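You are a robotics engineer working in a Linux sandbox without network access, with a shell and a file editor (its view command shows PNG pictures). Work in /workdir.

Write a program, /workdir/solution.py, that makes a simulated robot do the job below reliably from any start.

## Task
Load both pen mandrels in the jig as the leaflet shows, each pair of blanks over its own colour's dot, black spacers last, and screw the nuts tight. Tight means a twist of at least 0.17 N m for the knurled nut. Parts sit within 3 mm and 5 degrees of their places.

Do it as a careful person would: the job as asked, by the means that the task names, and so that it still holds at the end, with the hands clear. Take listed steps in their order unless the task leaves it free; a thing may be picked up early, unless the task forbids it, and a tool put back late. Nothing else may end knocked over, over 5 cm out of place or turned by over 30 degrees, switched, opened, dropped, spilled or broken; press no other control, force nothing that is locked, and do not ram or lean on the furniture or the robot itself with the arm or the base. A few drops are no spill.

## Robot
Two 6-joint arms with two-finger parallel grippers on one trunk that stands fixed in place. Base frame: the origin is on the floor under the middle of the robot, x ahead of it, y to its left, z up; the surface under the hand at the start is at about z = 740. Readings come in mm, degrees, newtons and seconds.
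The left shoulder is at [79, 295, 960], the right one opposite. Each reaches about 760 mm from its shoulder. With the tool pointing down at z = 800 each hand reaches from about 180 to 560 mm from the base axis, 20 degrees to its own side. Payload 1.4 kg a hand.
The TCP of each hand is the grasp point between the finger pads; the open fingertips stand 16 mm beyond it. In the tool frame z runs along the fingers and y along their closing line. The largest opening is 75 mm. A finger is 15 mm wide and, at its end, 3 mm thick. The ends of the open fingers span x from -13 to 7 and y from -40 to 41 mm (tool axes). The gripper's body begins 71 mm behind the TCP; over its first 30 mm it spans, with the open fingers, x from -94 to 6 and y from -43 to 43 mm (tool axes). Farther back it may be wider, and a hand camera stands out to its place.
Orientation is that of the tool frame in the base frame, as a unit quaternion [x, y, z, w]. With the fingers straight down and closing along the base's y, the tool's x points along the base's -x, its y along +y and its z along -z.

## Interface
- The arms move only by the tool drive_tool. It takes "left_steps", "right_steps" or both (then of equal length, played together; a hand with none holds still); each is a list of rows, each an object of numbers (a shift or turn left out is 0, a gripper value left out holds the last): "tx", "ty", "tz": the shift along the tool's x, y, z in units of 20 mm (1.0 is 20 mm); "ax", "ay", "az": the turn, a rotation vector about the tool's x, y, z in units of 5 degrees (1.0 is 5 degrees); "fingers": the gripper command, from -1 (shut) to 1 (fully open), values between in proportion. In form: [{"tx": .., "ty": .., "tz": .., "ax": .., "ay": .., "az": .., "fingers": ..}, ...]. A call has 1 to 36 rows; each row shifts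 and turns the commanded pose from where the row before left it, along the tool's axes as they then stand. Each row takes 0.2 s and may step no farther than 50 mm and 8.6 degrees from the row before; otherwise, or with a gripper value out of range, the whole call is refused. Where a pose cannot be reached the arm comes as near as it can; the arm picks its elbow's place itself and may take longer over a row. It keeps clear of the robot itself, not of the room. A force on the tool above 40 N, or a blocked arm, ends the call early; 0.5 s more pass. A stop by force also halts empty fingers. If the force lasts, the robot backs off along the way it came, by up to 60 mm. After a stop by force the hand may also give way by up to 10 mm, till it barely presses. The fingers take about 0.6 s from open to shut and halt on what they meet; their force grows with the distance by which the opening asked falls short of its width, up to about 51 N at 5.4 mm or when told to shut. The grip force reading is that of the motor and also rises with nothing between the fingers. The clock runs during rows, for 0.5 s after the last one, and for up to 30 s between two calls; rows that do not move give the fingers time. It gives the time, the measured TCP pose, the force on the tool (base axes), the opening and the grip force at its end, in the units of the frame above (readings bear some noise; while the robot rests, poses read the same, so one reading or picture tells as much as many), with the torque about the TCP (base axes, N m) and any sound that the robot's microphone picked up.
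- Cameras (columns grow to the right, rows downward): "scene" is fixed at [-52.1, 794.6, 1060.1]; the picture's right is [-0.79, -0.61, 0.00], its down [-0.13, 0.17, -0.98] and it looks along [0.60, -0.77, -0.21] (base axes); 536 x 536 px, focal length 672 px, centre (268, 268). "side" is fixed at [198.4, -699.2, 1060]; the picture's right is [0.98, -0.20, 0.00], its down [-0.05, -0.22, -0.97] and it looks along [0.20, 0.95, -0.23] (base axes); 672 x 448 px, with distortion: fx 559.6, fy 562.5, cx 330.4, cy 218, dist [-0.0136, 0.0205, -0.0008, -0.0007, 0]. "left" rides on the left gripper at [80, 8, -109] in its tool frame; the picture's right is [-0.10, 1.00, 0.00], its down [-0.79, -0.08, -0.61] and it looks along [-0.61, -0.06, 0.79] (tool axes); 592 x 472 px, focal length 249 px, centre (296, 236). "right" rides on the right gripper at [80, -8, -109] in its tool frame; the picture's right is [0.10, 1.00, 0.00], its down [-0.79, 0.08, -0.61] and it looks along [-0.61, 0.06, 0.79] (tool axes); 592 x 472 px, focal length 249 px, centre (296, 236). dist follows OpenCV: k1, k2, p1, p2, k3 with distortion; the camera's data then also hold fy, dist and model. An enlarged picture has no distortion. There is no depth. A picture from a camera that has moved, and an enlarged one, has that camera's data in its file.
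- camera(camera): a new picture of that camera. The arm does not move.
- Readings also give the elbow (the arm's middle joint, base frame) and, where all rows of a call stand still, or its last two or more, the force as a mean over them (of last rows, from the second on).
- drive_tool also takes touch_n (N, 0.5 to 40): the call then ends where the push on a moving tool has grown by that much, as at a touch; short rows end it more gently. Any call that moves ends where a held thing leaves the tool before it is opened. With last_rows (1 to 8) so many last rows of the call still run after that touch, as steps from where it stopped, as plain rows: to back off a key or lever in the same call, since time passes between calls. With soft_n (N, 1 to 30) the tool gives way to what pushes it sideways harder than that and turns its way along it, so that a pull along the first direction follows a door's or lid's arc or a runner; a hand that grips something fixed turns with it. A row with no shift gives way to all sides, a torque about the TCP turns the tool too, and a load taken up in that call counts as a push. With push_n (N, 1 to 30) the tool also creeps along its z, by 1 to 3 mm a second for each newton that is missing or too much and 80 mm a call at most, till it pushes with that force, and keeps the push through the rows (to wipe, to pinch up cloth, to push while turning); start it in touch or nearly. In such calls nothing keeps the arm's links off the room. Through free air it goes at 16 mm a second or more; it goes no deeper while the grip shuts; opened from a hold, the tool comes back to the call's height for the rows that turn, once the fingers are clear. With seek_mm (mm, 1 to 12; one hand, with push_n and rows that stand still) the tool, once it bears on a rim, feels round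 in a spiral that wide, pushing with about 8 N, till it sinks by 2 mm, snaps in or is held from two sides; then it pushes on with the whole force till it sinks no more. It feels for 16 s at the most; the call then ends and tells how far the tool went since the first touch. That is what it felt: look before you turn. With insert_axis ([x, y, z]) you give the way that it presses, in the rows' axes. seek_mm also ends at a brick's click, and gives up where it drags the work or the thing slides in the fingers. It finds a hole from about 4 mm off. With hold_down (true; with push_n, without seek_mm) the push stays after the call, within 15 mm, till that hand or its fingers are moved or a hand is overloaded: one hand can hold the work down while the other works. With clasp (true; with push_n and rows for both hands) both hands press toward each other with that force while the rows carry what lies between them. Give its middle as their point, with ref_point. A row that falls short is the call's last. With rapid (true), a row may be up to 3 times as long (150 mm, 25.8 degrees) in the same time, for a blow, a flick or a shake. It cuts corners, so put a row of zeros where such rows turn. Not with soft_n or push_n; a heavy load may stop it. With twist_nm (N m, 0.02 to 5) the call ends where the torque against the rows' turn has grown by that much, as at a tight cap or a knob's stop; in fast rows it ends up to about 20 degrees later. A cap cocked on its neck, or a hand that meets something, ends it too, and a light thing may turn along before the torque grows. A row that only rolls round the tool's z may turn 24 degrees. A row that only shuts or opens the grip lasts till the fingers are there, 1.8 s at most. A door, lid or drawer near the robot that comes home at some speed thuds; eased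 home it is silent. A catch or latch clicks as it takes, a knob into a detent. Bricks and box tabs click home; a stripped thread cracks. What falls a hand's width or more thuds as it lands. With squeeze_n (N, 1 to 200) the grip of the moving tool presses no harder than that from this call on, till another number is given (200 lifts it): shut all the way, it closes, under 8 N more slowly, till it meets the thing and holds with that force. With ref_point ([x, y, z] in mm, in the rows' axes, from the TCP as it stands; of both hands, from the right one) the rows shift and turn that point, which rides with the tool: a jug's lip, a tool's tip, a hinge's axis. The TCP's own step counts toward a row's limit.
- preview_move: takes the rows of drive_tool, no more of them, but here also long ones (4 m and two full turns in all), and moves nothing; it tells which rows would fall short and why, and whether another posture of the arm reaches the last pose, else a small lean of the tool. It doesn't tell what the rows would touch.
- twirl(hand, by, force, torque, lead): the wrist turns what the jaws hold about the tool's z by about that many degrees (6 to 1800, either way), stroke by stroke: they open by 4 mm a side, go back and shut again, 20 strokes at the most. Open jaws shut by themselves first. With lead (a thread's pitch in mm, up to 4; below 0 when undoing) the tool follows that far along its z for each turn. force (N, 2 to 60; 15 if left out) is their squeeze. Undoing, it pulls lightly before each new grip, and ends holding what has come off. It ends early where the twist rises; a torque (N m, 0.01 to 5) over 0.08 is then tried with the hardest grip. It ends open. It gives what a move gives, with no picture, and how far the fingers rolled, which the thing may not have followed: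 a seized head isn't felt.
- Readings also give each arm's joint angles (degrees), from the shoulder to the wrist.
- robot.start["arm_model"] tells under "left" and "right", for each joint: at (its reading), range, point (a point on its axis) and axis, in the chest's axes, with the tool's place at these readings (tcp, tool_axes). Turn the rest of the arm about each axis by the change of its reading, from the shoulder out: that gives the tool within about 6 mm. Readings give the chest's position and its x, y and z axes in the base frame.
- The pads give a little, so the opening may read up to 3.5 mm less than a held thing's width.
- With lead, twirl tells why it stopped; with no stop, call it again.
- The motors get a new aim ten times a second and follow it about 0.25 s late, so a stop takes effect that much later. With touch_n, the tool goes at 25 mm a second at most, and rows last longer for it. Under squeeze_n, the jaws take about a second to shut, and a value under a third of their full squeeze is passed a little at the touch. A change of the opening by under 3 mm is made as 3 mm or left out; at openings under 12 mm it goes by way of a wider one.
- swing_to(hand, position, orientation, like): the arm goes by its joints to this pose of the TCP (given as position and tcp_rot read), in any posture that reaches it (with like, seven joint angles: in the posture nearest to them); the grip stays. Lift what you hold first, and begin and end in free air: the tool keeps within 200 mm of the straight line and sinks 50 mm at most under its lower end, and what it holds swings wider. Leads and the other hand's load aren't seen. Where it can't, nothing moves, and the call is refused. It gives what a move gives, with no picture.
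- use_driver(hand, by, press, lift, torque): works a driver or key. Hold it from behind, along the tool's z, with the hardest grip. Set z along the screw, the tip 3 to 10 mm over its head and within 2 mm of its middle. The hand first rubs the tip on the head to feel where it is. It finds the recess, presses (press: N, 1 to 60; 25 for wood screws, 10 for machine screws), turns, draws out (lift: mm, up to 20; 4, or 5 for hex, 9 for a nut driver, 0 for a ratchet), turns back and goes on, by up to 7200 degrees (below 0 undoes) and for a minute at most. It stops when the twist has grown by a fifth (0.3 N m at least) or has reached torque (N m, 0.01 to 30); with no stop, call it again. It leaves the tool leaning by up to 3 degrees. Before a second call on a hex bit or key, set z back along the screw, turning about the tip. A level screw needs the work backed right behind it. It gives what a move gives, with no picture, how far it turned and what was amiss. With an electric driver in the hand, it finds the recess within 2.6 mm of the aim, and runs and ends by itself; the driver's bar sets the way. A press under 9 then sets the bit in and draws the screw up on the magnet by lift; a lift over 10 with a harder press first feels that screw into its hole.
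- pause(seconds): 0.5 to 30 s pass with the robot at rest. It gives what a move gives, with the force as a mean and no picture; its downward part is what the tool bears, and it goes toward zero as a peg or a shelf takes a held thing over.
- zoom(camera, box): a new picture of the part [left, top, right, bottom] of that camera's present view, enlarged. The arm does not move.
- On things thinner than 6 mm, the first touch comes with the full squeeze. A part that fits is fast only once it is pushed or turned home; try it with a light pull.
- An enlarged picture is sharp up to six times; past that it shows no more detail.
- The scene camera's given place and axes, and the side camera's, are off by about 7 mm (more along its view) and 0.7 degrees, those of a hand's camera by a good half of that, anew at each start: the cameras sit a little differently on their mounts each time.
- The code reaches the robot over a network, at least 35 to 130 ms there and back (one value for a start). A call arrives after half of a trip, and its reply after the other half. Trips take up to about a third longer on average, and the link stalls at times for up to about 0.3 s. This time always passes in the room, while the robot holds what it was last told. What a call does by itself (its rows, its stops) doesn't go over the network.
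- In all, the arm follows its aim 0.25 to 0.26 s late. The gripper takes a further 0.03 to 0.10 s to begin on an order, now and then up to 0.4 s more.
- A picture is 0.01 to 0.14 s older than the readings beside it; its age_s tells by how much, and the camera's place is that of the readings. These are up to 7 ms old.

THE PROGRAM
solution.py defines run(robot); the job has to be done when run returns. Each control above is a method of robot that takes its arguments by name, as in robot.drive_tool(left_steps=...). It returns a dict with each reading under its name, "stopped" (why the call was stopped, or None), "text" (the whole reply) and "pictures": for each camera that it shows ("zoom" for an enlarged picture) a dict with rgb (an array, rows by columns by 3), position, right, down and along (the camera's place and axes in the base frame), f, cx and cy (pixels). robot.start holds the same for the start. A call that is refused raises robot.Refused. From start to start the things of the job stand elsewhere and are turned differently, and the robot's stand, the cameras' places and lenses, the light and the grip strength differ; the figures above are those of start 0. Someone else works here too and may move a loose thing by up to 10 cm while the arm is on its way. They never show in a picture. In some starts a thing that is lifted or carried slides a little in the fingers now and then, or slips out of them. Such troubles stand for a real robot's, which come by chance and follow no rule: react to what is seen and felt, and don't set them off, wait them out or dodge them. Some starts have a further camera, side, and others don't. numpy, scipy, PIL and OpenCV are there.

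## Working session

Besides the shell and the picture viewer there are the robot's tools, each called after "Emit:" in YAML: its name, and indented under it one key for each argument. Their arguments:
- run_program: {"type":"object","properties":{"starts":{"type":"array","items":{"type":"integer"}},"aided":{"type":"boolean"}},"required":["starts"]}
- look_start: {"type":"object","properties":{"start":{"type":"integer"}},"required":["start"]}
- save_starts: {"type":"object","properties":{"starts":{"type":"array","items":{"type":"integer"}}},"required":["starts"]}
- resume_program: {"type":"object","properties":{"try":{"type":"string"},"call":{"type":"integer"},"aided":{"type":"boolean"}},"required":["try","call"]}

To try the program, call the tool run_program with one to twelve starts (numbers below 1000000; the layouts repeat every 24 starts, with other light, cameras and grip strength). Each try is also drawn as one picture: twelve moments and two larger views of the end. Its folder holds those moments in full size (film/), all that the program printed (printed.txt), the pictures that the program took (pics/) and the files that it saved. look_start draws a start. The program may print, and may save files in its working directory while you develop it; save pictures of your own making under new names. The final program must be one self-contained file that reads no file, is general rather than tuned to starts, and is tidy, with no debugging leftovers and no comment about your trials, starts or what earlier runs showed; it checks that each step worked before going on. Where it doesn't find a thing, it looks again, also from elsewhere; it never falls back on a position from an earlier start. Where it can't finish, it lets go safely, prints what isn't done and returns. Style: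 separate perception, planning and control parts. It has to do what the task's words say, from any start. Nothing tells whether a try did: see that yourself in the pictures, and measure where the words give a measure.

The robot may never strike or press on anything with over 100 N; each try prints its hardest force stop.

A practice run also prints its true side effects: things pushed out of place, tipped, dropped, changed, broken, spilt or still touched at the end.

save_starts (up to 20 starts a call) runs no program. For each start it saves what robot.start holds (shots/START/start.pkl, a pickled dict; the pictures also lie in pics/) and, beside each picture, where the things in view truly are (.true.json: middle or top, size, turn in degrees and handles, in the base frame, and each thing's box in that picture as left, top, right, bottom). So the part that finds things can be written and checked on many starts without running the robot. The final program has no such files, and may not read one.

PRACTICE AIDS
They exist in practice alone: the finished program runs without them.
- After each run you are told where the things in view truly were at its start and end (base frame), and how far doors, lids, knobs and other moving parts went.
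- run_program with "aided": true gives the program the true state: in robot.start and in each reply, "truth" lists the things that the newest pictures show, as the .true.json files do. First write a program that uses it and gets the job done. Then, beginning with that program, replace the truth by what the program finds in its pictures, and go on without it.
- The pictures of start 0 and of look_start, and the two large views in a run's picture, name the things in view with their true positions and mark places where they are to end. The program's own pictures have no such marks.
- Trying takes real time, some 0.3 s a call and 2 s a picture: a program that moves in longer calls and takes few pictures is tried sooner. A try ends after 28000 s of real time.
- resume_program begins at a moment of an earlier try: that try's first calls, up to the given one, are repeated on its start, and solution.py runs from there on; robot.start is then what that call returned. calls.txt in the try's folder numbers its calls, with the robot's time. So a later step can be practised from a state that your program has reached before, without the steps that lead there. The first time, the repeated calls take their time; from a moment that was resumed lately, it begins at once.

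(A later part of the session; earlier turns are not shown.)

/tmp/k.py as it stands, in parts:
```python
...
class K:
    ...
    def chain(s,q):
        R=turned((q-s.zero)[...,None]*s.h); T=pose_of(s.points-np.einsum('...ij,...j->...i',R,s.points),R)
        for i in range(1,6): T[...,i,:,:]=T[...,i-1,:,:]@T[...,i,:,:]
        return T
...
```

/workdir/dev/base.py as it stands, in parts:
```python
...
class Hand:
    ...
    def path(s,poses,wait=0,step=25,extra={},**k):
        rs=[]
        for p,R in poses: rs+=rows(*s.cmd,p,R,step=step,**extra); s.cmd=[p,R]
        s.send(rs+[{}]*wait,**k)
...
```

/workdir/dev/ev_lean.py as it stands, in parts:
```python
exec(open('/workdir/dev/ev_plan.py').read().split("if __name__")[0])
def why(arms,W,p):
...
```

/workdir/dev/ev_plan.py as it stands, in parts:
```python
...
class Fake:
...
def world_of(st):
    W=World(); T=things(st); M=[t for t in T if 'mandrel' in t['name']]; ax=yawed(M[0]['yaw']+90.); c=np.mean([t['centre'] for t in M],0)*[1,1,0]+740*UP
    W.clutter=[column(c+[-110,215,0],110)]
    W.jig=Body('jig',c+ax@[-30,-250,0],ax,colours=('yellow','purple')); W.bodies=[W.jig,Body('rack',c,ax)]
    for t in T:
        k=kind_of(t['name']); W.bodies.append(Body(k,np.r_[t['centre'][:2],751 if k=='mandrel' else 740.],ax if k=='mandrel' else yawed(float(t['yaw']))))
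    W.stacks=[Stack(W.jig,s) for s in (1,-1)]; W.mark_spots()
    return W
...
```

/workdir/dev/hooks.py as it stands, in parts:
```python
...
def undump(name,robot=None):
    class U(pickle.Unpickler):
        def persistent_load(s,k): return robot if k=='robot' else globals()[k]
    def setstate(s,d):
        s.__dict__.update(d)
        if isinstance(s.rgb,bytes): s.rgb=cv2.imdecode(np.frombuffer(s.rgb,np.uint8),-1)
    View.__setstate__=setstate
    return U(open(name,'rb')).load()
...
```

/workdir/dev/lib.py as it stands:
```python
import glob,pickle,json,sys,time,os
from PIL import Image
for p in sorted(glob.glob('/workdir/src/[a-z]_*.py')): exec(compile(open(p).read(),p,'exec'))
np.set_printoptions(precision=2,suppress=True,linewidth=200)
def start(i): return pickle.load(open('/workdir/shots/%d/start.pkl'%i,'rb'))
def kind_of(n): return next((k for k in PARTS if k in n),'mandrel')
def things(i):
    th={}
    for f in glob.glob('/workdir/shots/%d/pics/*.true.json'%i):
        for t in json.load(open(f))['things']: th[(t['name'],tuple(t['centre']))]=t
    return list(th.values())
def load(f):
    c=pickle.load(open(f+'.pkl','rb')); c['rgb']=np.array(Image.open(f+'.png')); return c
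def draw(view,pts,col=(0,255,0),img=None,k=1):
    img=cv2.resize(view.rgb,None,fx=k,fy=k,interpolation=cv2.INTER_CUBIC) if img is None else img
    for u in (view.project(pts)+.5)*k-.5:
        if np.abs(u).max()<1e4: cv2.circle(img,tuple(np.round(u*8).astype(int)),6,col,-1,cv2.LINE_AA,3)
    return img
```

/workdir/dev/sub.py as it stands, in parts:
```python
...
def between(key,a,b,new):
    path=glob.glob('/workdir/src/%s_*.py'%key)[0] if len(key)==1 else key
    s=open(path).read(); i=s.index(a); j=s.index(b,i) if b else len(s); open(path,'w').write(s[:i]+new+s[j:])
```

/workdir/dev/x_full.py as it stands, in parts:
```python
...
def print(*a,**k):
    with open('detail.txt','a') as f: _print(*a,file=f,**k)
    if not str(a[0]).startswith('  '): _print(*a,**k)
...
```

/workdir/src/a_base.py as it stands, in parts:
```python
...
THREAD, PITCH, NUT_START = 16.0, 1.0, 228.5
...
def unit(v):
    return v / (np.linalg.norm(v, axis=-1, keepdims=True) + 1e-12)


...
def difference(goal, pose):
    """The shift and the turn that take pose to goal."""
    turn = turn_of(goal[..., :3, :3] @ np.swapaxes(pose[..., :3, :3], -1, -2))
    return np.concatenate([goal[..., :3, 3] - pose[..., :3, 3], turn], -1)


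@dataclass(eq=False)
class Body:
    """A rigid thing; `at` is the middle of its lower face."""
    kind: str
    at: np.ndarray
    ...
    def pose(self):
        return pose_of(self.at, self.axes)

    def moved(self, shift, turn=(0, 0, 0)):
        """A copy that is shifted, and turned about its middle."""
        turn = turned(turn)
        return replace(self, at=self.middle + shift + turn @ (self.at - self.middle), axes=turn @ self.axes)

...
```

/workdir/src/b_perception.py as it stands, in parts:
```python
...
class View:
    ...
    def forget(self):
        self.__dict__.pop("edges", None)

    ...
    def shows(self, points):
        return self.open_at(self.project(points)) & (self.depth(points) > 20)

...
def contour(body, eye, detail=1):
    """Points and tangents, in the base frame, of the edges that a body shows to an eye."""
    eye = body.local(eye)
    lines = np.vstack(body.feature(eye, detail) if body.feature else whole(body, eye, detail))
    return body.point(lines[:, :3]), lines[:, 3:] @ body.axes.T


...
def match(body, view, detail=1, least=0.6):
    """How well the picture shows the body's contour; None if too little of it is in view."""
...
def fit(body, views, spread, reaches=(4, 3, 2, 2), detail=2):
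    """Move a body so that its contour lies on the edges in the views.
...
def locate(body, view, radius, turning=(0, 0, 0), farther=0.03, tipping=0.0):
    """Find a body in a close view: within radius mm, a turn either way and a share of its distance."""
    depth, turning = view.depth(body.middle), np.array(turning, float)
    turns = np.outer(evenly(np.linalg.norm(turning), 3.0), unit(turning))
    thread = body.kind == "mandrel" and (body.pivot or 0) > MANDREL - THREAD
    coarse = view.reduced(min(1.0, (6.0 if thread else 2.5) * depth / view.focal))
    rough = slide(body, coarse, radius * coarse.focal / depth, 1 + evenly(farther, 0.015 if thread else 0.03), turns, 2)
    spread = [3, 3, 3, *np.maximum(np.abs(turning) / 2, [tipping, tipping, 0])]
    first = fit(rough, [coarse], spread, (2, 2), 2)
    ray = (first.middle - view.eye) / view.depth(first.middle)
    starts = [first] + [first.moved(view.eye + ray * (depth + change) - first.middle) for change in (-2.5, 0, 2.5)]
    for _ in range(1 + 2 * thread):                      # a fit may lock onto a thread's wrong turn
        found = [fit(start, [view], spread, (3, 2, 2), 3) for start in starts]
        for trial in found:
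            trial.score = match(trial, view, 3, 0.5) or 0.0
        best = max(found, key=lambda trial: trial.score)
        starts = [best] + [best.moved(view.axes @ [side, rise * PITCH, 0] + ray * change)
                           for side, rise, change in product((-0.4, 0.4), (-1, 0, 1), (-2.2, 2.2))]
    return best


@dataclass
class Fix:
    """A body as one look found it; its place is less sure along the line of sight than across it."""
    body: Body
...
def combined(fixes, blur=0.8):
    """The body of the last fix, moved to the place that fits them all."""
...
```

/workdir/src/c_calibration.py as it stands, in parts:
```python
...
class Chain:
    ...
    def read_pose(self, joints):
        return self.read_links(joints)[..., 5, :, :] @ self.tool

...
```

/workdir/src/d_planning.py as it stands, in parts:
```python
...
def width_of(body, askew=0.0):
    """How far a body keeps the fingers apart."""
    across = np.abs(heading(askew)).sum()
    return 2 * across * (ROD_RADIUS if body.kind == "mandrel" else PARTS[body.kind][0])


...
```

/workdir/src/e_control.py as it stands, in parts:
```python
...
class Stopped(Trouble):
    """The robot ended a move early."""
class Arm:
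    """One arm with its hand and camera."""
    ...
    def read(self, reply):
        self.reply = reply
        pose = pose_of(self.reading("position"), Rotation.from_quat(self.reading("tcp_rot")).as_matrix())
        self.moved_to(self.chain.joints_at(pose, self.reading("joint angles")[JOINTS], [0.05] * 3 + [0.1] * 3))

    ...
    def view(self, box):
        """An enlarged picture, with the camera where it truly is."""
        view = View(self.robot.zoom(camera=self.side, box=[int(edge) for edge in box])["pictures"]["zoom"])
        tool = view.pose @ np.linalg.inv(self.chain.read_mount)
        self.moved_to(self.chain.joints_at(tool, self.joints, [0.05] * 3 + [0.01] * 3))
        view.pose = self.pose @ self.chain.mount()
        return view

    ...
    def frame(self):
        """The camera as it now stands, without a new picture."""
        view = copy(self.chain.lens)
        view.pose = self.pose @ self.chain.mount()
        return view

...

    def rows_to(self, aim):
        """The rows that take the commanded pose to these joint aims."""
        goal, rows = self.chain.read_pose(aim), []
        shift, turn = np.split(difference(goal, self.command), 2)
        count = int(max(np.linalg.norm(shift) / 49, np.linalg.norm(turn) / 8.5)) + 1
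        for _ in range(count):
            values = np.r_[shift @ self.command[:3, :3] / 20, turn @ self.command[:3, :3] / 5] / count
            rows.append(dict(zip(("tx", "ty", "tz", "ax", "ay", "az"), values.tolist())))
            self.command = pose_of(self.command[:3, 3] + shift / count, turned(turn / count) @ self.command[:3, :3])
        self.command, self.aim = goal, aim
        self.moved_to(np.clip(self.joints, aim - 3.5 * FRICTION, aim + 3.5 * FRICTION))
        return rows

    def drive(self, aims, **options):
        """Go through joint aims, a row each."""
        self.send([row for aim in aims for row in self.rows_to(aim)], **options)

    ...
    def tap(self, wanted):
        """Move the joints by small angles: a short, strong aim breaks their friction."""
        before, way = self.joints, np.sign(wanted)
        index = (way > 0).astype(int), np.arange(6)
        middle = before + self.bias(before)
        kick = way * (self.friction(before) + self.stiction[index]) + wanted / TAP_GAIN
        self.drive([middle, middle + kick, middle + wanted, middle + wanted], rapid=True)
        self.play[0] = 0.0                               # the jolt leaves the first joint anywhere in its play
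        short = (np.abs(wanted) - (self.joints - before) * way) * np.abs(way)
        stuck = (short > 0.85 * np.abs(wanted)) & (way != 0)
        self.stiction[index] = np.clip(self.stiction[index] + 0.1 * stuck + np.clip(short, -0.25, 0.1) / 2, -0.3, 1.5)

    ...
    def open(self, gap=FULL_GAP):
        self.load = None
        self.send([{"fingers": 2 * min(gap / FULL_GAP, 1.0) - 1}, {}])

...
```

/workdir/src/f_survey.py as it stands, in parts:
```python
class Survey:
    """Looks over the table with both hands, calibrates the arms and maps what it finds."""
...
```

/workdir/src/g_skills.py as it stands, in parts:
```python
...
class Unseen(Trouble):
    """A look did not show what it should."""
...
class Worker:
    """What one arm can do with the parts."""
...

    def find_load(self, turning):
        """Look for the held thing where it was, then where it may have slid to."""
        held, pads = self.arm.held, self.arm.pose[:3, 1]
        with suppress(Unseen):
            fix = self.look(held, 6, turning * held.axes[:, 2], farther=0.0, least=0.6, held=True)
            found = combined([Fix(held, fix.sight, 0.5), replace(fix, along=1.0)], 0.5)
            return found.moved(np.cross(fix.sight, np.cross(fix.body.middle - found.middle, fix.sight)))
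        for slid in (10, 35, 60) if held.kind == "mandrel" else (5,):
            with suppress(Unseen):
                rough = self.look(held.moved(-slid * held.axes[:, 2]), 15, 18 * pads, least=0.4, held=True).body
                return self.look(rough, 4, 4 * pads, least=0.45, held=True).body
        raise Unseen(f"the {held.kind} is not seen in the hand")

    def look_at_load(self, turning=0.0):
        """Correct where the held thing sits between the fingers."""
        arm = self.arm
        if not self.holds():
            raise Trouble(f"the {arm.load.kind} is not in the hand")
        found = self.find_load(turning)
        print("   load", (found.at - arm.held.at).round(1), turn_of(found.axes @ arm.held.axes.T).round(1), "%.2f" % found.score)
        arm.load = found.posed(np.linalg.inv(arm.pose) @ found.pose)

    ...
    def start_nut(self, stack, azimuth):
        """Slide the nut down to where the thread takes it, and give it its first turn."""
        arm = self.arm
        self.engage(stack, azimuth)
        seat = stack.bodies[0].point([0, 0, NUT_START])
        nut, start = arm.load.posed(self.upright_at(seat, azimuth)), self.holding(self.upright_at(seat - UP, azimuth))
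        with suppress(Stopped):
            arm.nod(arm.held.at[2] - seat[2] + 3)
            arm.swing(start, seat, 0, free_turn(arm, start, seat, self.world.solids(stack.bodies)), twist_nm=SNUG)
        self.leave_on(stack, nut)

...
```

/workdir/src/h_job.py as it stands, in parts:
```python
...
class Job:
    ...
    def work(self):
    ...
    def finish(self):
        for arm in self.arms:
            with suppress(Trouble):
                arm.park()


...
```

View /tmp/a.png

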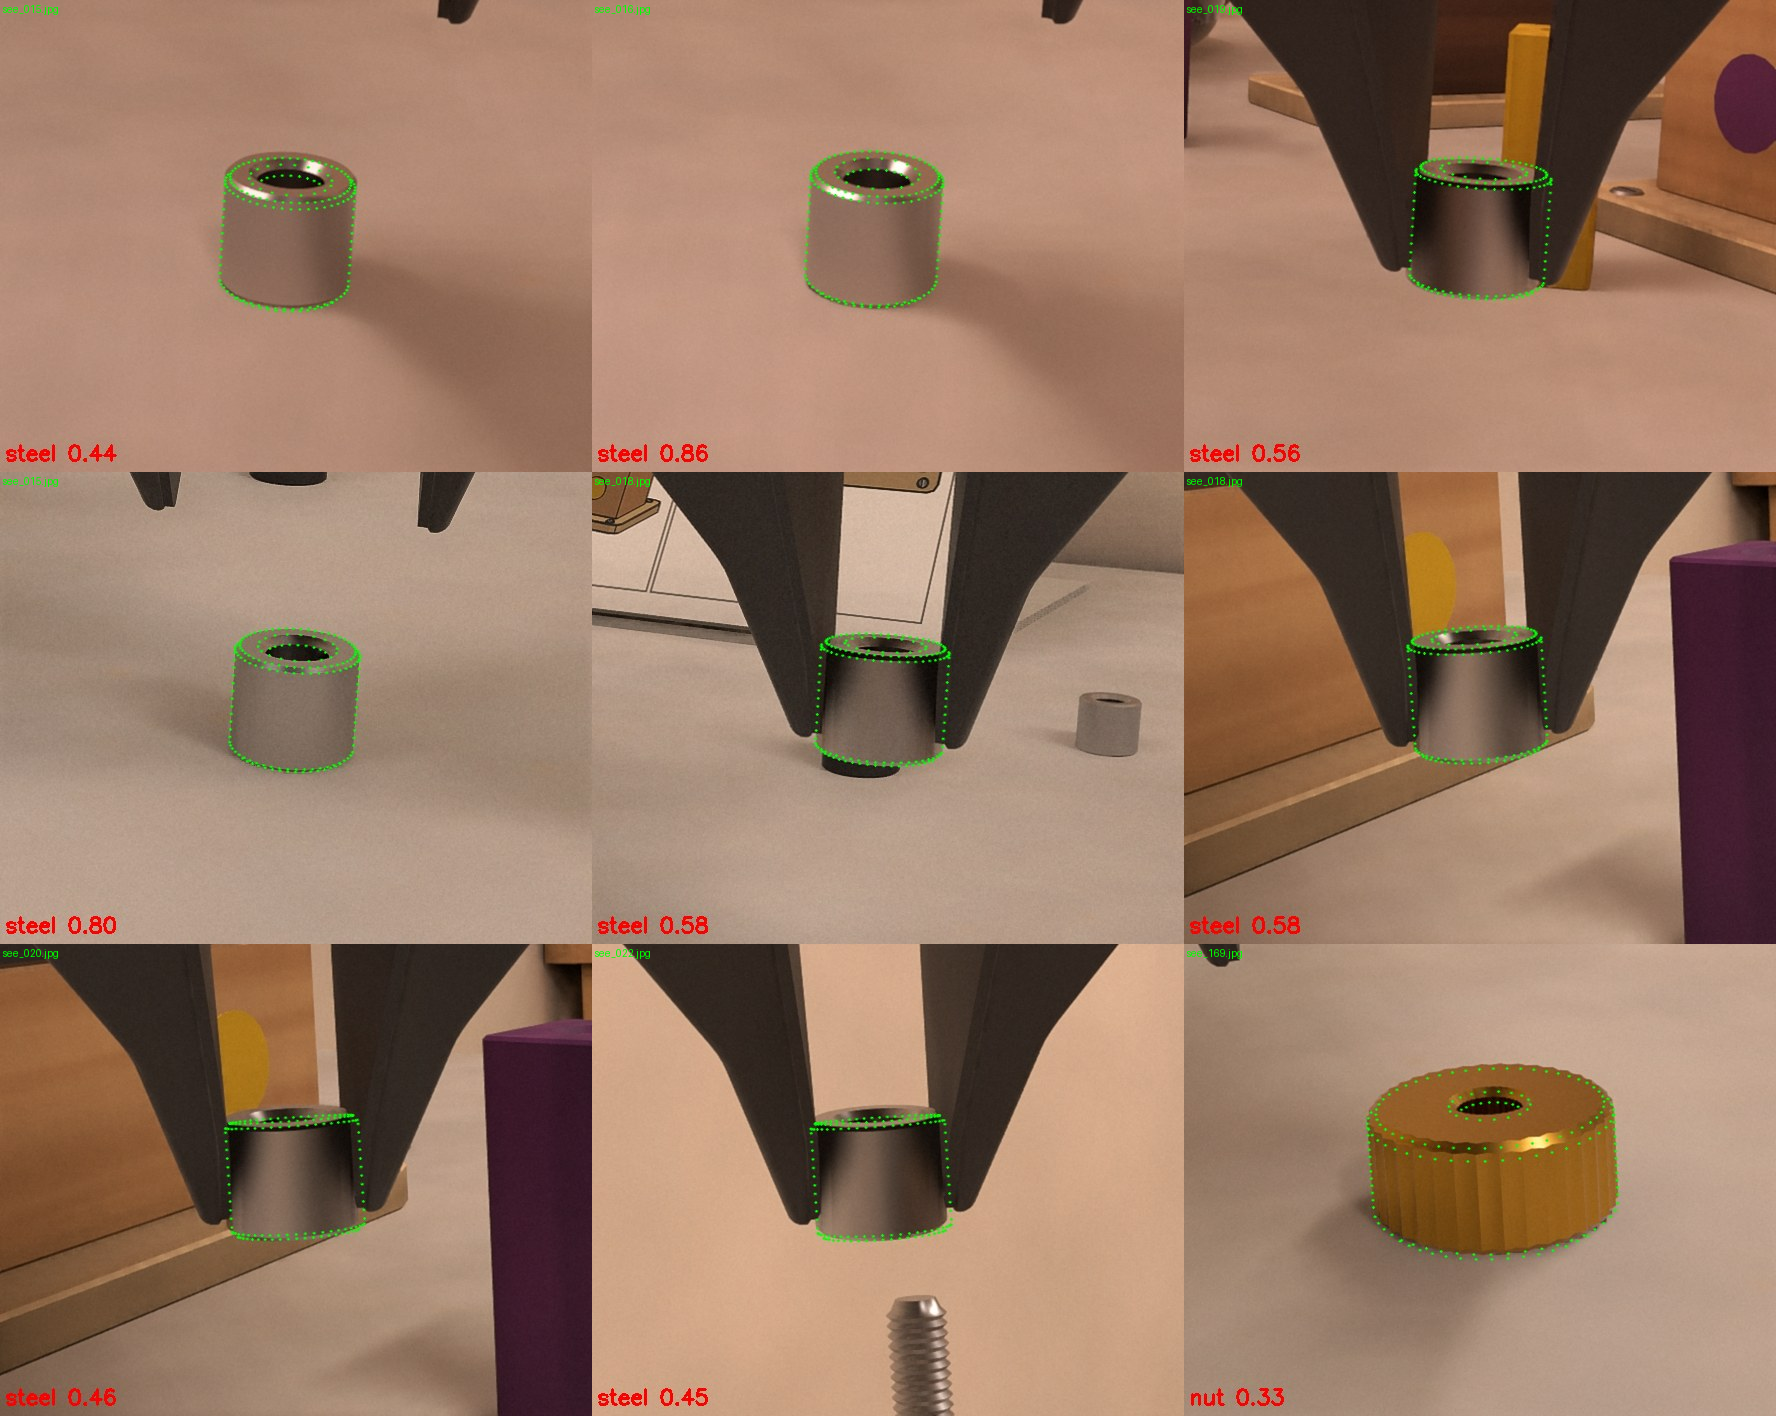

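```bash
cd /workdir; cat dev/ev_plan.py; grep -n "out of reach" runs/034_start*/readings.txt | cut -c1-330 | head
```

```text
exec(open('/workdir/dev/lib.py').read())
class Fake:
    def __init__(s,st): s.start=st
def world_of(st):
    W=World(); T=things(st); M=[t for t in T if 'mandrel' in t['name']]; ax=yawed(M[0]['yaw']+90.); c=np.mean([t['centre'] for t in M],0)*[1,1,0]+740*UP
    W.clutter=[column(c+[-110,215,0],110)]
    W.jig=Body('jig',c+ax@[-30,-250,0],ax,colours=('yellow','purple')); W.bodies=[W.jig,Body('rack',c,ax)]
    for t in T:
        k=kind_of(t['name']); W.bodies.append(Body(k,np.r_[t['centre'][:2],751 if k=='mandrel' else 740.],ax if k=='mandrel' else yawed(float(t['yaw']))))
    W.stacks=[Stack(W.jig,s) for s in (1,-1)]; W.mark_spots()
    return W
if __name__=='__main__':
  for st in map(int,sys.argv[1:]) if sys.argv[1:] else range(24):
    W=world_of(st); R=Fake(start(st)); arms=[Arm(R,h,W) for h in ('left','right')]; out=[]; t=time.time()
    for n in range(30):
        if all(s.needs is None for s in W.stacks): break
        T=next_transfer(arms,W)
        if not T: out.append('STUCK '+str([s.needs for s in W.stacks])+str([b.at[:2].round() for s in W.stacks for b in W.loose(s.needs)])); break
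        b=T.body; o='%s%s%d%s%s:%.0f'%(b.kind[:2],T.arm.side[0].upper(),T.grip.tilt,'l%d'%T.grip.lean*bool(T.grip.lean),'a%d'%T.grip.askew*bool(T.grip.askew),T.cost)
        if isinstance(T.goal,Body): out.append('[%s>%d,%d]'%(o,*T.goal.at[:2])); W.bodies.remove(b); W.bodies.append(T.goal)
        else: out.append(o+('*' if b.kind in BLANKS and T.leaving%90 else '')); b.at=T.goal.seat(b); b.axes=W.jig.axes; T.goal.bodies.append(b)
    print(st,' '.join(out),'%.0fs'%(time.time()-t))
```

```bash
cd /workdir; sed -n '/^33[4-9] /p;/^34[0-3] /p' runs/034_start2/readings.txt | cut -c1-300; grep -n "" runs/034_start2/calls.txt | sed -n 338,345p | cut -c1-300
```

```text
334 542.3 drive r n9  p[220.7 234.9 799. ] F[-0.  0.  1.] T[0.   0.01 0.03] gap 31.5 g 0  
336 543.7 drive r n4 {'rapid': True} p[220.5 235.3 799.4] F[ 1.  0. -0.] T[0.02 0.   0.  ] gap 31.5 g 0  
337 545.1 drive r n4 {'rapid': True} p[220.7 235.1 799.7] F[-0. -1. -1.] T[-0.02 -0.02  0.02] gap 31.5 g 0  
338 546.5 drive r n4 {'rapid': True} p[221.6 236.5 800.6] F[-1.  0. -1.] T[ 0.03  0.   -0.02] gap 31.5 g 0  
339 547.6 drive r n5 {'rapid': True} p[213.8 229.4 785.9] F[0. 1. 1.] T[0.04 0.03 0.  ] gap 31.5 g 0  
340 548.4 swing r n0  p[214.3 228.1 784.9] F[-1. -2.  1.] T[ 0.   -0.04  0.01] gap 31.5 g 0  
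342 549.8 drive r n2  p[214.1 228.3 785.1] F[-0. -0.  0.] T[0.05 0.   0.02] gap 43.3 g 0  
343 552.3 drive r n10  p[220.6 197.4 829.2] F[ 1.  2. -2.] T[ 0.03 -0.04  0.  ] gap 43.3 g 0  
338:338 546.5 s drive_tool
339:339 547.6 s drive_tool
340:340 548.4 s swing_to
341:341 548.4 s camera
342:342 549.8 s drive_tool
343:343 552.3 s drive_tool
344:344 560.2 s drive_tool
345:345 561.4 s drive_tool
```

```bash
cd /workdir; cat > /tmp/t.py <<'E'
exec(open('/workdir/dev/lib.py').read()); exec(open('/workdir/dev/hooks.py').read())
L=undump('runs/034_start2/log.pkl'); J=undump('runs/034_start2/job.pkl')
R=J.arms[1].chain
for i,l in enumerate(L):
    if l[1]=='right':
        p=R.read_pose(l[5])[:3,3]
        if p[1]>200 and p[0]<240: print(i,l[0],p,l[2], (l[3] if l[0]=='tap' else l[3][-1]-l[2]), l[5]-l[2], l[4].max(0) if l[0]=='tap' else '')
print(R.limits, R.points)
E
python3 /tmp/t.py | cut -c1-260; sed -n '/^32[0-9] /p;/^33[0-4] /p' runs/034_start2/readings.txt | cut -c1-200
```

```text
166 glide [220.8 230.6 833.7] [-58.88  -3.62  87.35  70.26  91.42   0.56] [127.43  44.71   8.65 -76.45 -21.69 -19.49] [127.49  44.55   9.2  -76.65 -21.49 -19.53] 
167 tap [220.8 232.2 835.4] [ 68.77  40.87  96.47  -6.13  70.15 -19.09] [ 0.    0.24 -0.34 -0.31 -0.6   0.  ] [-0.24  0.09 -0.09 -0.5  -0.72  0.09] [0.45 0.6  0.45 0.4  0.4  0.35]
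168 tap [219.8 232.2 836.1] [ 68.53  40.96  96.38  -6.64  69.43 -19.  ] [ 0.    0.   -0.22 -0.   -0.54  0.  ] [-0.1  -0.06  0.02  0.01 -0.66 -0.01] [0.45 0.65 0.5  0.4  0.4  0.35]
169 tap [221.4 233.1 836.9] [ 68.44  40.9   96.4   -6.63  68.77 -19.01] [ 0.    0.19 -0.25 -0.18 -0.22  0.  ] [-0.17  0.11 -0.24 -0.09 -0.16  0.02] [0.45 0.65 0.65 0.4  0.4  0.35]
170 tap [220.4 233.5 836.4] [ 68.27  41.01  96.17  -6.72  68.61 -18.99] [ 0.29  0.16 -0.   -0.    0.23  0.  ] [ 0.2   0.05 -0.04  0.05  0.3   0.02] [0.45 0.69 0.66 0.4  0.4  0.35]
171 glide [220.7 234.9 799. ] [ 68.47  41.06  96.12  -6.68  68.91 -18.98] [ 0.44  5.1   1.13 -6.49  1.04  0.28] [ 0.28  4.97  1.1  -6.21  0.99  0.4 ] 
172 tap [220.5 235.3 799.4] [ 68.91  45.9   97.25 -12.66  70.14 -18.65] [ 0.    0.39 -0.12 -0.3  -0.6   0.  ] [-0.26  0.15  0.04 -0.53 -0.75 -0.06] [0.5  0.74 0.66 0.4  0.36 0.35]
173 tap [220.7 235.1 799.7] [ 68.65  46.06  97.29 -13.19  69.39 -18.71] [ 0.    0.21 -0.08 -0.16 -0.46  0.  ] [-0.17 -0.    0.03 -0.08 -0.5  -0.01] [0.5  0.79 0.81 0.4  0.36 0.35]
174 tap [221.6 236.5 800.6] [ 68.48  46.06  97.33 -13.27  68.89 -18.72] [ 0.23  0.19 -0.07 -0.12  0.18  0.  ] [-0.02  0.06 -0.02 -0.52  0.04  0.02] [0.5  0.94 0.96 0.4  0.36 0.35]
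184 glide [221.2 231.8 833.3] [-58.99  -1.46  87.2   69.41  91.56   1.32] [127.5   42.53   8.84 -75.58 -21.91 -20.34] [127.54  42.68   9.02 -75.82 -21.97 -20.61] 
185 tap [222.  234.2 837.2] [ 68.73  41.15  96.1   -6.08  69.87 -19.36] [ 0.   0.  -0.2 -0.  -0.6  0. ] [-0.25 -0.03 -0.38 -0.2  -0.58  0.07] [0.65 0.99 0.98 0.4  0.41 0.35]
186 tap [220.7 233.8 834.9] [ 68.47  41.12  95.72  -6.28  69.29 -19.29] [ 0.    0.19  0.    0.   -0.6   0.  ] [-0.08  0.29  0.   -0.04 -0.66 -0.04] [0.65 0.99 0.89 0.4  0.41 0.35]
187 glide [220.7 235.9 799.9] [ 68.39  41.41  95.72  -6.32  68.63 -19.33] [ 0.45  4.78  1.28 -6.45  0.92  0.19] [ 0.27  4.71  1.12 -6.26  0.78  0.45] 
188 tap [220.5 235.5 799.6] [ 68.84  46.04  96.82 -12.35  69.67 -18.97] [ 0.    0.34 -0.   -0.15 -0.58 -0.  ] [-0.26  0.11  0.03 -0.15 -0.59 -0.03] [0.65 0.94 0.89 0.4  0.41 0.35]
189 tap [220.8 235.5 800.1] [ 68.58  46.15  96.84 -12.5   69.08 -18.99] [ 0.    0.14 -0.05 -0.15 -0.51 -0.  ] [-0.17 -0.01  0.02 -0.11 -0.48 -0.01] [0.65 0.99 0.89 0.4  0.41 0.35]
190 tap [220.1 235.5 799.9] [ 68.42  46.14  96.86 -12.62  68.6  -19.01] [ 0.23  0.12 -0.   -0.11  0.12 -0.  ] [ 0.09  0.01 -0.08  0.21  0.08  0.02] [0.65 1.14 1.02 0.4  0.41 0.35]
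191 tap [219.81 234.71 797.8 ] [ 68.51  46.15  96.79 -12.41  68.68 -18.99] [ 0.    0.17 -0.   -0.14 -0.37 -0.  ] [-0.07  0.22  0.08 -0.1  -0.25  0.03] [0.7  1.29 1.02 0.4  0.43 0.35]
192 tap [219.5 236.2 798.7] [ 68.43  46.37  96.86 -12.51  68.43 -18.96] [ 0.19 -0.   -0.07 -0.13  0.19 -0.  ] [ 0.14  0.02 -0.06 -0.3   0.18 -0.02] [0.7  1.27 1.02 0.4  0.43 0.35]
193 tap [221.2 236.  798. ] [ 68.71  46.3   96.73 -12.46  68.85 -19.08] [-0.    0.    0.   -0.    0.52 -0.  ] [-0.09  0.14  0.01 -0.28  0.52  0.06] [0.73 1.27 1.03 0.4  0.44 0.35]
194 glide [220.5 235.8 796.7] [ 68.8   46.32  96.73 -12.47  69.63 -19.11] [0.   0.61 0.   0.   0.   0.  ] [-0.14  0.26  0.05 -0.34 -0.3   0.13] 
195 glide [222.  232.5 848.2] [ 68.7   46.59  96.8  -12.82  69.3  -19.  ] [-0.07 -6.68 -2.08  8.79  0.08 -0.11] [-0.24 -6.97 -1.6   8.91  0.18 -0.19] 
[[-144.  169.]
 [ -84.  114.]
 [  24.  171.]
 [ -84.   84.]
 [   6.  174.]
 [-114.  114.]] [[  60.12 -299.98  919.2 ]
 [  77.22 -289.67  960.1 ]
 [ 136.7  -253.75 1214.8 ]
 [ 352.65 -123.56 1222.2 ]
 [ 386.54 -103.15 1148.2 ]
 [ 352.85 -123.76 1112.9 ]]
320 509.2 drive l n8  p[384.9  39.4 915.6] F[ 2. -2. -1.] T[-0.03  0.   -0.06] gap 32.8 g 0  
322 510.4 swing l n0  p[384.8  39.5 915.5] F[ 2. -2. -1.] T[-0.01 -0.01 -0.02] gap 32.8 g 0  
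323 518.6 drive l n36  p[ 339.2  497.8 1030.2] F[-0.  0. -2.] T[ 0.02 -0.08  0.02] gap 32.8 g 0  
324 521.5 drive l n12  p[ 212.3  568.4 1066.7] F[ 0. -1. -1.] T[0.06 0.   0.08] gap 32.8 g 0  
325 522.7 drive r n2  p[ 215.3 -563.9 1074.8] F[ 0. -0. -0.] T[ 0.   -0.01 -0.01] gap 31.5 g 0  
326 523.5 swing r n0  p[ 215.3 -563.9 1074.8] F[ 0. -2.  1.] T[-0.01  0.03  0.  ] gap 31.5 g 0  
327 531.4 drive r n36  p[ 416.1  130.4 1014.9] F[-0.  1.  1.] T[-0.03  0.01  0.01] gap 31.5 g 0  
328 534.4 drive r n12  p[220.8 230.6 833.7] F[ 1. -0.  1.] T[-0.01  0.05 -0.01] gap 31.5 g 0  
330 535.9 drive r n4 {'rapid': True} p[220.8 232.2 835.4] F[1. 0. 0.] T[0.   0.01 0.  ] gap 31.5 g 0  
331 537.2 drive r n4 {'rapid': True} p[219.8 232.2 836.1] F[-0.  0.  0.] T[0.01 0.   0.01] gap 31.5 g 0  
332 538.6 drive r n4 {'rapid': True} p[221.4 233.1 836.9] F[0. 1. 0.] T[-0.01  0.01  0.01] gap 31.5 g 0  
333 539.9 drive r n4 {'rapid': True} p[220.4 233.5 836.4] F[-1. -0. -1.] T[ 0.01 -0.01 -0.02] gap 31.5 g 0  
334 542.3 drive r n9  p[220.7 234.9 799. ] F[-0.  0.  1.] T[0.   0.01 0.03] gap 31.5 g 0  
```

```bash
cd /workdir; cat > /tmp/e.py <<'E'
import sys; sys.path.insert(0,'dev'); from sub import *
between('b',"    starts = [first] + [first.moved(view.eye","\n\n@dataclass\nclass Fix",'''    starts = [first] + [first.moved(view.eye + ray * (depth + change) - first.middle) for change in (-2.5, 0, 2.5)]
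    sides, rise = ((-0.4, 0.4), PITCH) if thread else ((0.0,), 0.5)
    best = replace(first, score=-1.0)
    for _ in range(4):                                   # a fit may lock onto a chamfer, or a thread's wrong turn
        found = [fit(start, [view], spread, (3, 2, 2) if thread else (4, 3, 2, 2), 3) for start in starts]
        for trial in found:
            trial.score = match(trial, view, 3, 0.5) or 0.0
        before, best = best.score, max(found + [best], key=lambda trial: trial.score)
        if best.score < before + 0.015:
            break
        starts = [best.moved(view.axes @ [side, up * rise, 0] + ray * change) for side, up, change
                  in product(sides, (-1, 0, 1), (-2.2, 2.2) if thread else (-2.5, 0, 2.5))]
    return best
''')
E
python3 /tmp/e.py; cat > dev/ev_loc.py <<'E'
exec(open('/workdir/dev/lib.py').read()); _l=locate; exec(open('/workdir/dev/hooks.py').read()); locate=_l
R={}
for r in sys.argv[1:]:
  for _,n,b,f,v,a,k in undump(r+'/sees.pkl'):
    if a[0]>14: continue
    held=a[0]==6 and b.at[2]>755; grp=b.kind+(' %s'%(b.pivot or '') if b.kind=='mandrel' else ' held' if held else ' rod' if b.at[2]>790 else ' near' if a[0]==5 else ' far')
    t=time.process_time(); g=locate(b,v,*a,**k); v.forget()
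    R.setdefault(grp,[]).append([f.score,g.score,np.linalg.norm(f.middle-g.middle),time.process_time()-t])
for g in sorted(R):
    A=np.array(R[g]); print('%-14s %2d'%(g,len(A)),'mean',A.mean(0),'low',np.sort(A[:,1])[:4],'maxmove %.1f'%A[:,2].max())
E
python3 dev/ev_loc.py runs/034_start{0,1,2,3}
```

```text
brass far       4 mean [0.9  0.9  0.04 0.08] low [0.87 0.89 0.91 0.92] maxmove 0.1
brass held      8 mean [0.75 0.76 0.38 0.07] low [0.69 0.7  0.75 0.76] maxmove 1.9
brass near      7 mean [0.88 0.88 0.02 0.07] low [0.84 0.86 0.86 0.89] maxmove 0.1
brass rod       4 mean [0.64 0.64 0.39 0.07] low [0.59 0.63 0.66 0.67] maxmove 1.4
mandrel 234.0  115 mean [0.7  0.71 0.36 0.21] low [0.32 0.35 0.36 0.46] maxmove 4.9
mandrel 45.0   16 mean [0.78 0.78 0.15 0.1 ] low [0.71 0.73 0.75 0.76] maxmove 0.4
mandrel 60.0   24 mean [0.75 0.76 0.97 0.34] low [0.58 0.62 0.67 0.73] maxmove 3.9
nut far         5 mean [0.57 0.78 1.   0.11] low [0.77 0.77 0.78 0.78] maxmove 2.3
nut held        4 mean [0.67 0.67 0.52 0.07] low [0.64 0.67 0.68 0.69] maxmove 1.2
nut near        3 mean [0.8  0.8  0.15 0.06] low [0.77 0.82 0.82] maxmove 0.4
purple far      4 mean [0.95 0.95 0.01 0.1 ] low [0.94 0.95 0.95 0.95] maxmove 0.0
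purple held     8 mean [0.93 0.94 0.12 0.06] low [0.92 0.92 0.93 0.94] maxmove 0.4
purple near     5 mean [0.97 0.97 0.03 0.06] low [0.94 0.95 0.97 0.98] maxmove 0.1
purple rod      4 mean [0.88 0.9  0.69 0.12] low [0.82 0.84 0.97 0.98] maxmove 1.5
socket rod     16 mean [0.91 0.91 0.35 0.07] low [0.85 0.88 0.88 0.88] maxmove 2.3
spacer far      4 mean [0.88 0.88 0.03 0.08] low [0.87 0.87 0.88 0.9 ] maxmove 0.1
spacer held     8 mean [0.68 0.69 0.13 0.07] low [0.68 0.68 0.68 0.68] maxmove 0.5
spacer near     8 mean [0.85 0.85 0.01 0.07] low [0.83 0.83 0.84 0.85] maxmove 0.0
spacer rod      4 mean [0.7  0.69 0.2  0.07] low [0.67 0.67 0.69 0.74] maxmove 0.5
steel far      18 mean [0.69 0.74 1.18 0.08] low [0.46 0.47 0.55 0.56] maxmove 6.9
steel held     27 mean [0.59 0.61 0.71 0.07] low [0.42 0.44 0.45 0.5 ] maxmove 3.4
steel near     18 mean [0.47 0.82 1.24 0.09] low [0.73 0.76 0.76 0.77] maxmove 2.0
steel rod      15 mean [0.5  0.53 1.95 0.08] low [0.15 0.27 0.51 0.53] maxmove 7.7
yellow far      5 mean [0.97 0.97 0.02 0.11] low [0.96 0.97 0.97 0.97] maxmove 0.0
yellow held     8 mean [0.94 0.94 0.17 0.06] low [0.92 0.93 0.94 0.94] maxmove 1.0
yellow near     8 mean [0.96 0.96 0.36 0.06] low [0.93 0.93 0.95 0.96] maxmove 1.6
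yellow rod      4 mean [0.62 0.82 4.6  0.16] low [0.69 0.77 0.86 0.96] maxmove 11.3
```

```bash
cd /workdir; cat > /tmp/e.py <<'E'
import sys; sys.path.insert(0,'dev'); from sub import *
# ---- control
sub('e','''    def rows_to(self, aim):
        """The rows that take the commanded pose to these joint aims."""''','''    def rows_to(self, aim, rapid):
        """The rows that take the commanded pose to these joint aims."""''')
sub('e',"np.linalg.norm(turn) / 8.5)) + 1","np.linalg.norm(turn) / 8.5) / (1 + 2 * rapid)) + 1")
sub('e',"self.rows_to(aim)], **options)",'self.rows_to(aim, "rapid" in options)], **options)')
sub('e',"/ 2, -0.3, 1.5)","/ 2, -0.3, 1.1)")
# ---- skills
between('g',"    def find_load(self","    def look_at_load",'''    def find_load(self, turning):
        """Look for the held thing where it was, then where it may have slid or swung to."""
        held, pads = self.arm.held, self.arm.pose[:3, 1]
        axis, clear = held.axes[:, 2], 0.48 if held.kind == "steel" else 0.58
        fixes = [self.look(held, 6, turning * axis, farther=0.0, least=0.0, held=True)]
        for slid, swing in product((10, 35, 60) if held.kind == "mandrel" else (5,), (0, 18)):
            if fixes[-1].body.score > clear:
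                break
            rough = self.look(held.moved(-slid * axis), 15, swing * pads, least=0.0, held=True).body
            fixes.append(self.look(rough, 4, swing / 4 * pads, farther=0.0, least=0.0, held=True))
            fixes[-1].body.score -= 0.08 * bool(swing)
        fix = max(fixes, key=lambda each: each.body.score)
        if fix.body.score < clear - 0.15:
            raise Unseen(f"the {held.kind} is not seen in the hand")
        if fix.body.axes[:, 2] @ axis < 0.998:
            return fix.body
        expected = held.moved(axis * ((fix.body.middle - held.middle) @ axis))
        found = combined([Fix(expected, fix.sight, 0.5), replace(fix, along=1.0)], 0.5)
        return found.moved(np.cross(fix.sight, np.cross(fix.body.middle - found.middle, fix.sight)))

''')
E
python3 /tmp/e.py; cat > dev/dry.py <<'E'
"""kinematic dry run of the whole job"""
exec(open('/workdir/dev/ev_plan.py').read().split("if __name__")[0])
import traceback
_print=print
def print(*a,**k):
    if not str(a[0]).startswith('  '): _print('    ',*a,**k)
MIN=[]
def glide(s,way,rest=2,**o):
    way=np.array(way); 
    if not o.get('twist_nm') is None:
        s.turns+=abs(difference(s.chain.pose(way[-1]),s.pose)[5])
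    s.joints=way[-1]+RNG.normal(0,.08,6); s.t+=.2*(len(way)+rest)+.6; s.n+=1
    if o.get('twist_nm') and s.turns>2100: s.turns=0; raise Stopped('twist')
def tap(s,w): s.joints=s.joints+w; s.t+=1.4; s.n+=1
def aopen(s,gap=75): s.load=None; s._gap=gap; s.n+=1; s.t+=1
def ashut(s,f): s._gap=s.width; s.n+=1; s.t+=1.5
Arm.glide,Arm.tap,Arm.open,Arm.shut,Arm.resync=glide,tap,aopen,ashut,lambda s:None
Arm.gap=property(lambda s:s._gap); Arm._gap=75; Arm.t=Arm.n=Arm.turns=0; Arm.width=25
_close=Worker.close_on
def close_on(s,b,g): s.arm.width=width_of(b); _close(s,b,g)
def look(s,body,*a,**k):
    s.arm.n+=1; p=contour(body,s.arm.frame.eye)[0]
    if s.arm.frame.shows(p).mean()<.6: print('out of view',body.kind,body.pivot,'%.2f'%s.arm.frame.shows(p).mean(),traceback.extract_stack()[-2].name)
    return Fix(replace(body,score=.9),unit(body.middle-s.arm.frame.eye),1.0,None)
_bring=Worker.bring
Worker.close_on,Worker.look,Worker.wrench=close_on,look,lambda s,*a:True
def srun(s):
    for a in s.arms: a.rise()
def review(s,*a): raise SystemExit('review')
Survey.run=srun
def recover(s,*a):
    print(''.join(l for l in traceback.format_exc().splitlines(True) if ' in ' in l and 'File' in l)[-420:].replace('  File "/workdir/src/','').replace('\n',' ')); s.bad=True
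    if os.environ.get('STOP'): raise
    _rec(s,*a)
_rec=Job.recover; Job.recover=recover; Survey.review=lambda s,*a:None
if __name__=='__main__':
  for st in map(int,sys.argv[1:]) if sys.argv[1:] else range(24):
    RNG=np.random.default_rng(st); t=time.time(); J=Job(Fake(start(st))); W=world_of(st); J.world.__dict__.update(W.__dict__); J.MOST_SETBACKS=3
    try: J.work(); J.finish()
    except Trouble as e: print('FAILED',e)
    _print(st,[len(s.bodies) for s in J.world.stacks],[s.tight for s in J.world.stacks],'calls',sum(a.n for a in J.arms),'t %.0f'%sum(a.t for a in J.arms),'%.0fs'%(time.time()-t),flush=True)
E
sed -i 's/^        bare = match(rod.*$/        bare = 0/' src/g_skills.py; timeout 500 python3 dev/dry.py 0 1 2 3 2>&1 | cut -c1-330
```

```text
     Setback: the left arm can't go straight to its goal.
     h_job.py", line 61, in work h_job.py", line 43, in step h_job.py", line 27, in carry_out g_skills.py", line 287, in start_nut g_skills.py", line 255, in leave_on g_skills.py", line 165, in let_go e_control.py", line 190, in straight 
     Setback: the left arm can't go straight to its goal.
     h_job.py", line 61, in work h_job.py", line 43, in step h_job.py", line 27, in carry_out g_skills.py", line 287, in start_nut g_skills.py", line 255, in leave_on g_skills.py", line 165, in let_go e_control.py", line 190, in straight 
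     Setback: no hand can get at the next part.
     h_job.py", line 61, in work h_job.py", line 42, in step 
Traceback (most recent call last):
  File "/workdir/src/h_job.py", line 61, in work
    self.step()
    ~~~~~~~~~^^
  File "/workdir/src/h_job.py", line 42, in step
    raise Trouble("no hand can get at the next part")
Trouble: no hand can get at the next part

During handling of the above exception, another exception occurred:

Traceback (most recent call last):
  File "/workdir/dev/dry.py", line 39, in <module>
    try: J.work(); J.finish()
         ~~~~~~^^
  File "/workdir/src/h_job.py", line 68, in work
    self.recover()
    ~~~~~~~~~~~~^^
  File "/workdir/dev/dry.py", line 34, in recover
    _rec(s,*a)
    ~~~~^^^^^^
  File "/workdir/src/h_job.py", line 54, in recover
    self.survey.review(transfer.body.at)
                       ^^^^^^^^^^^^^
AttributeError: 'NoneType' object has no attribute 'body'
```

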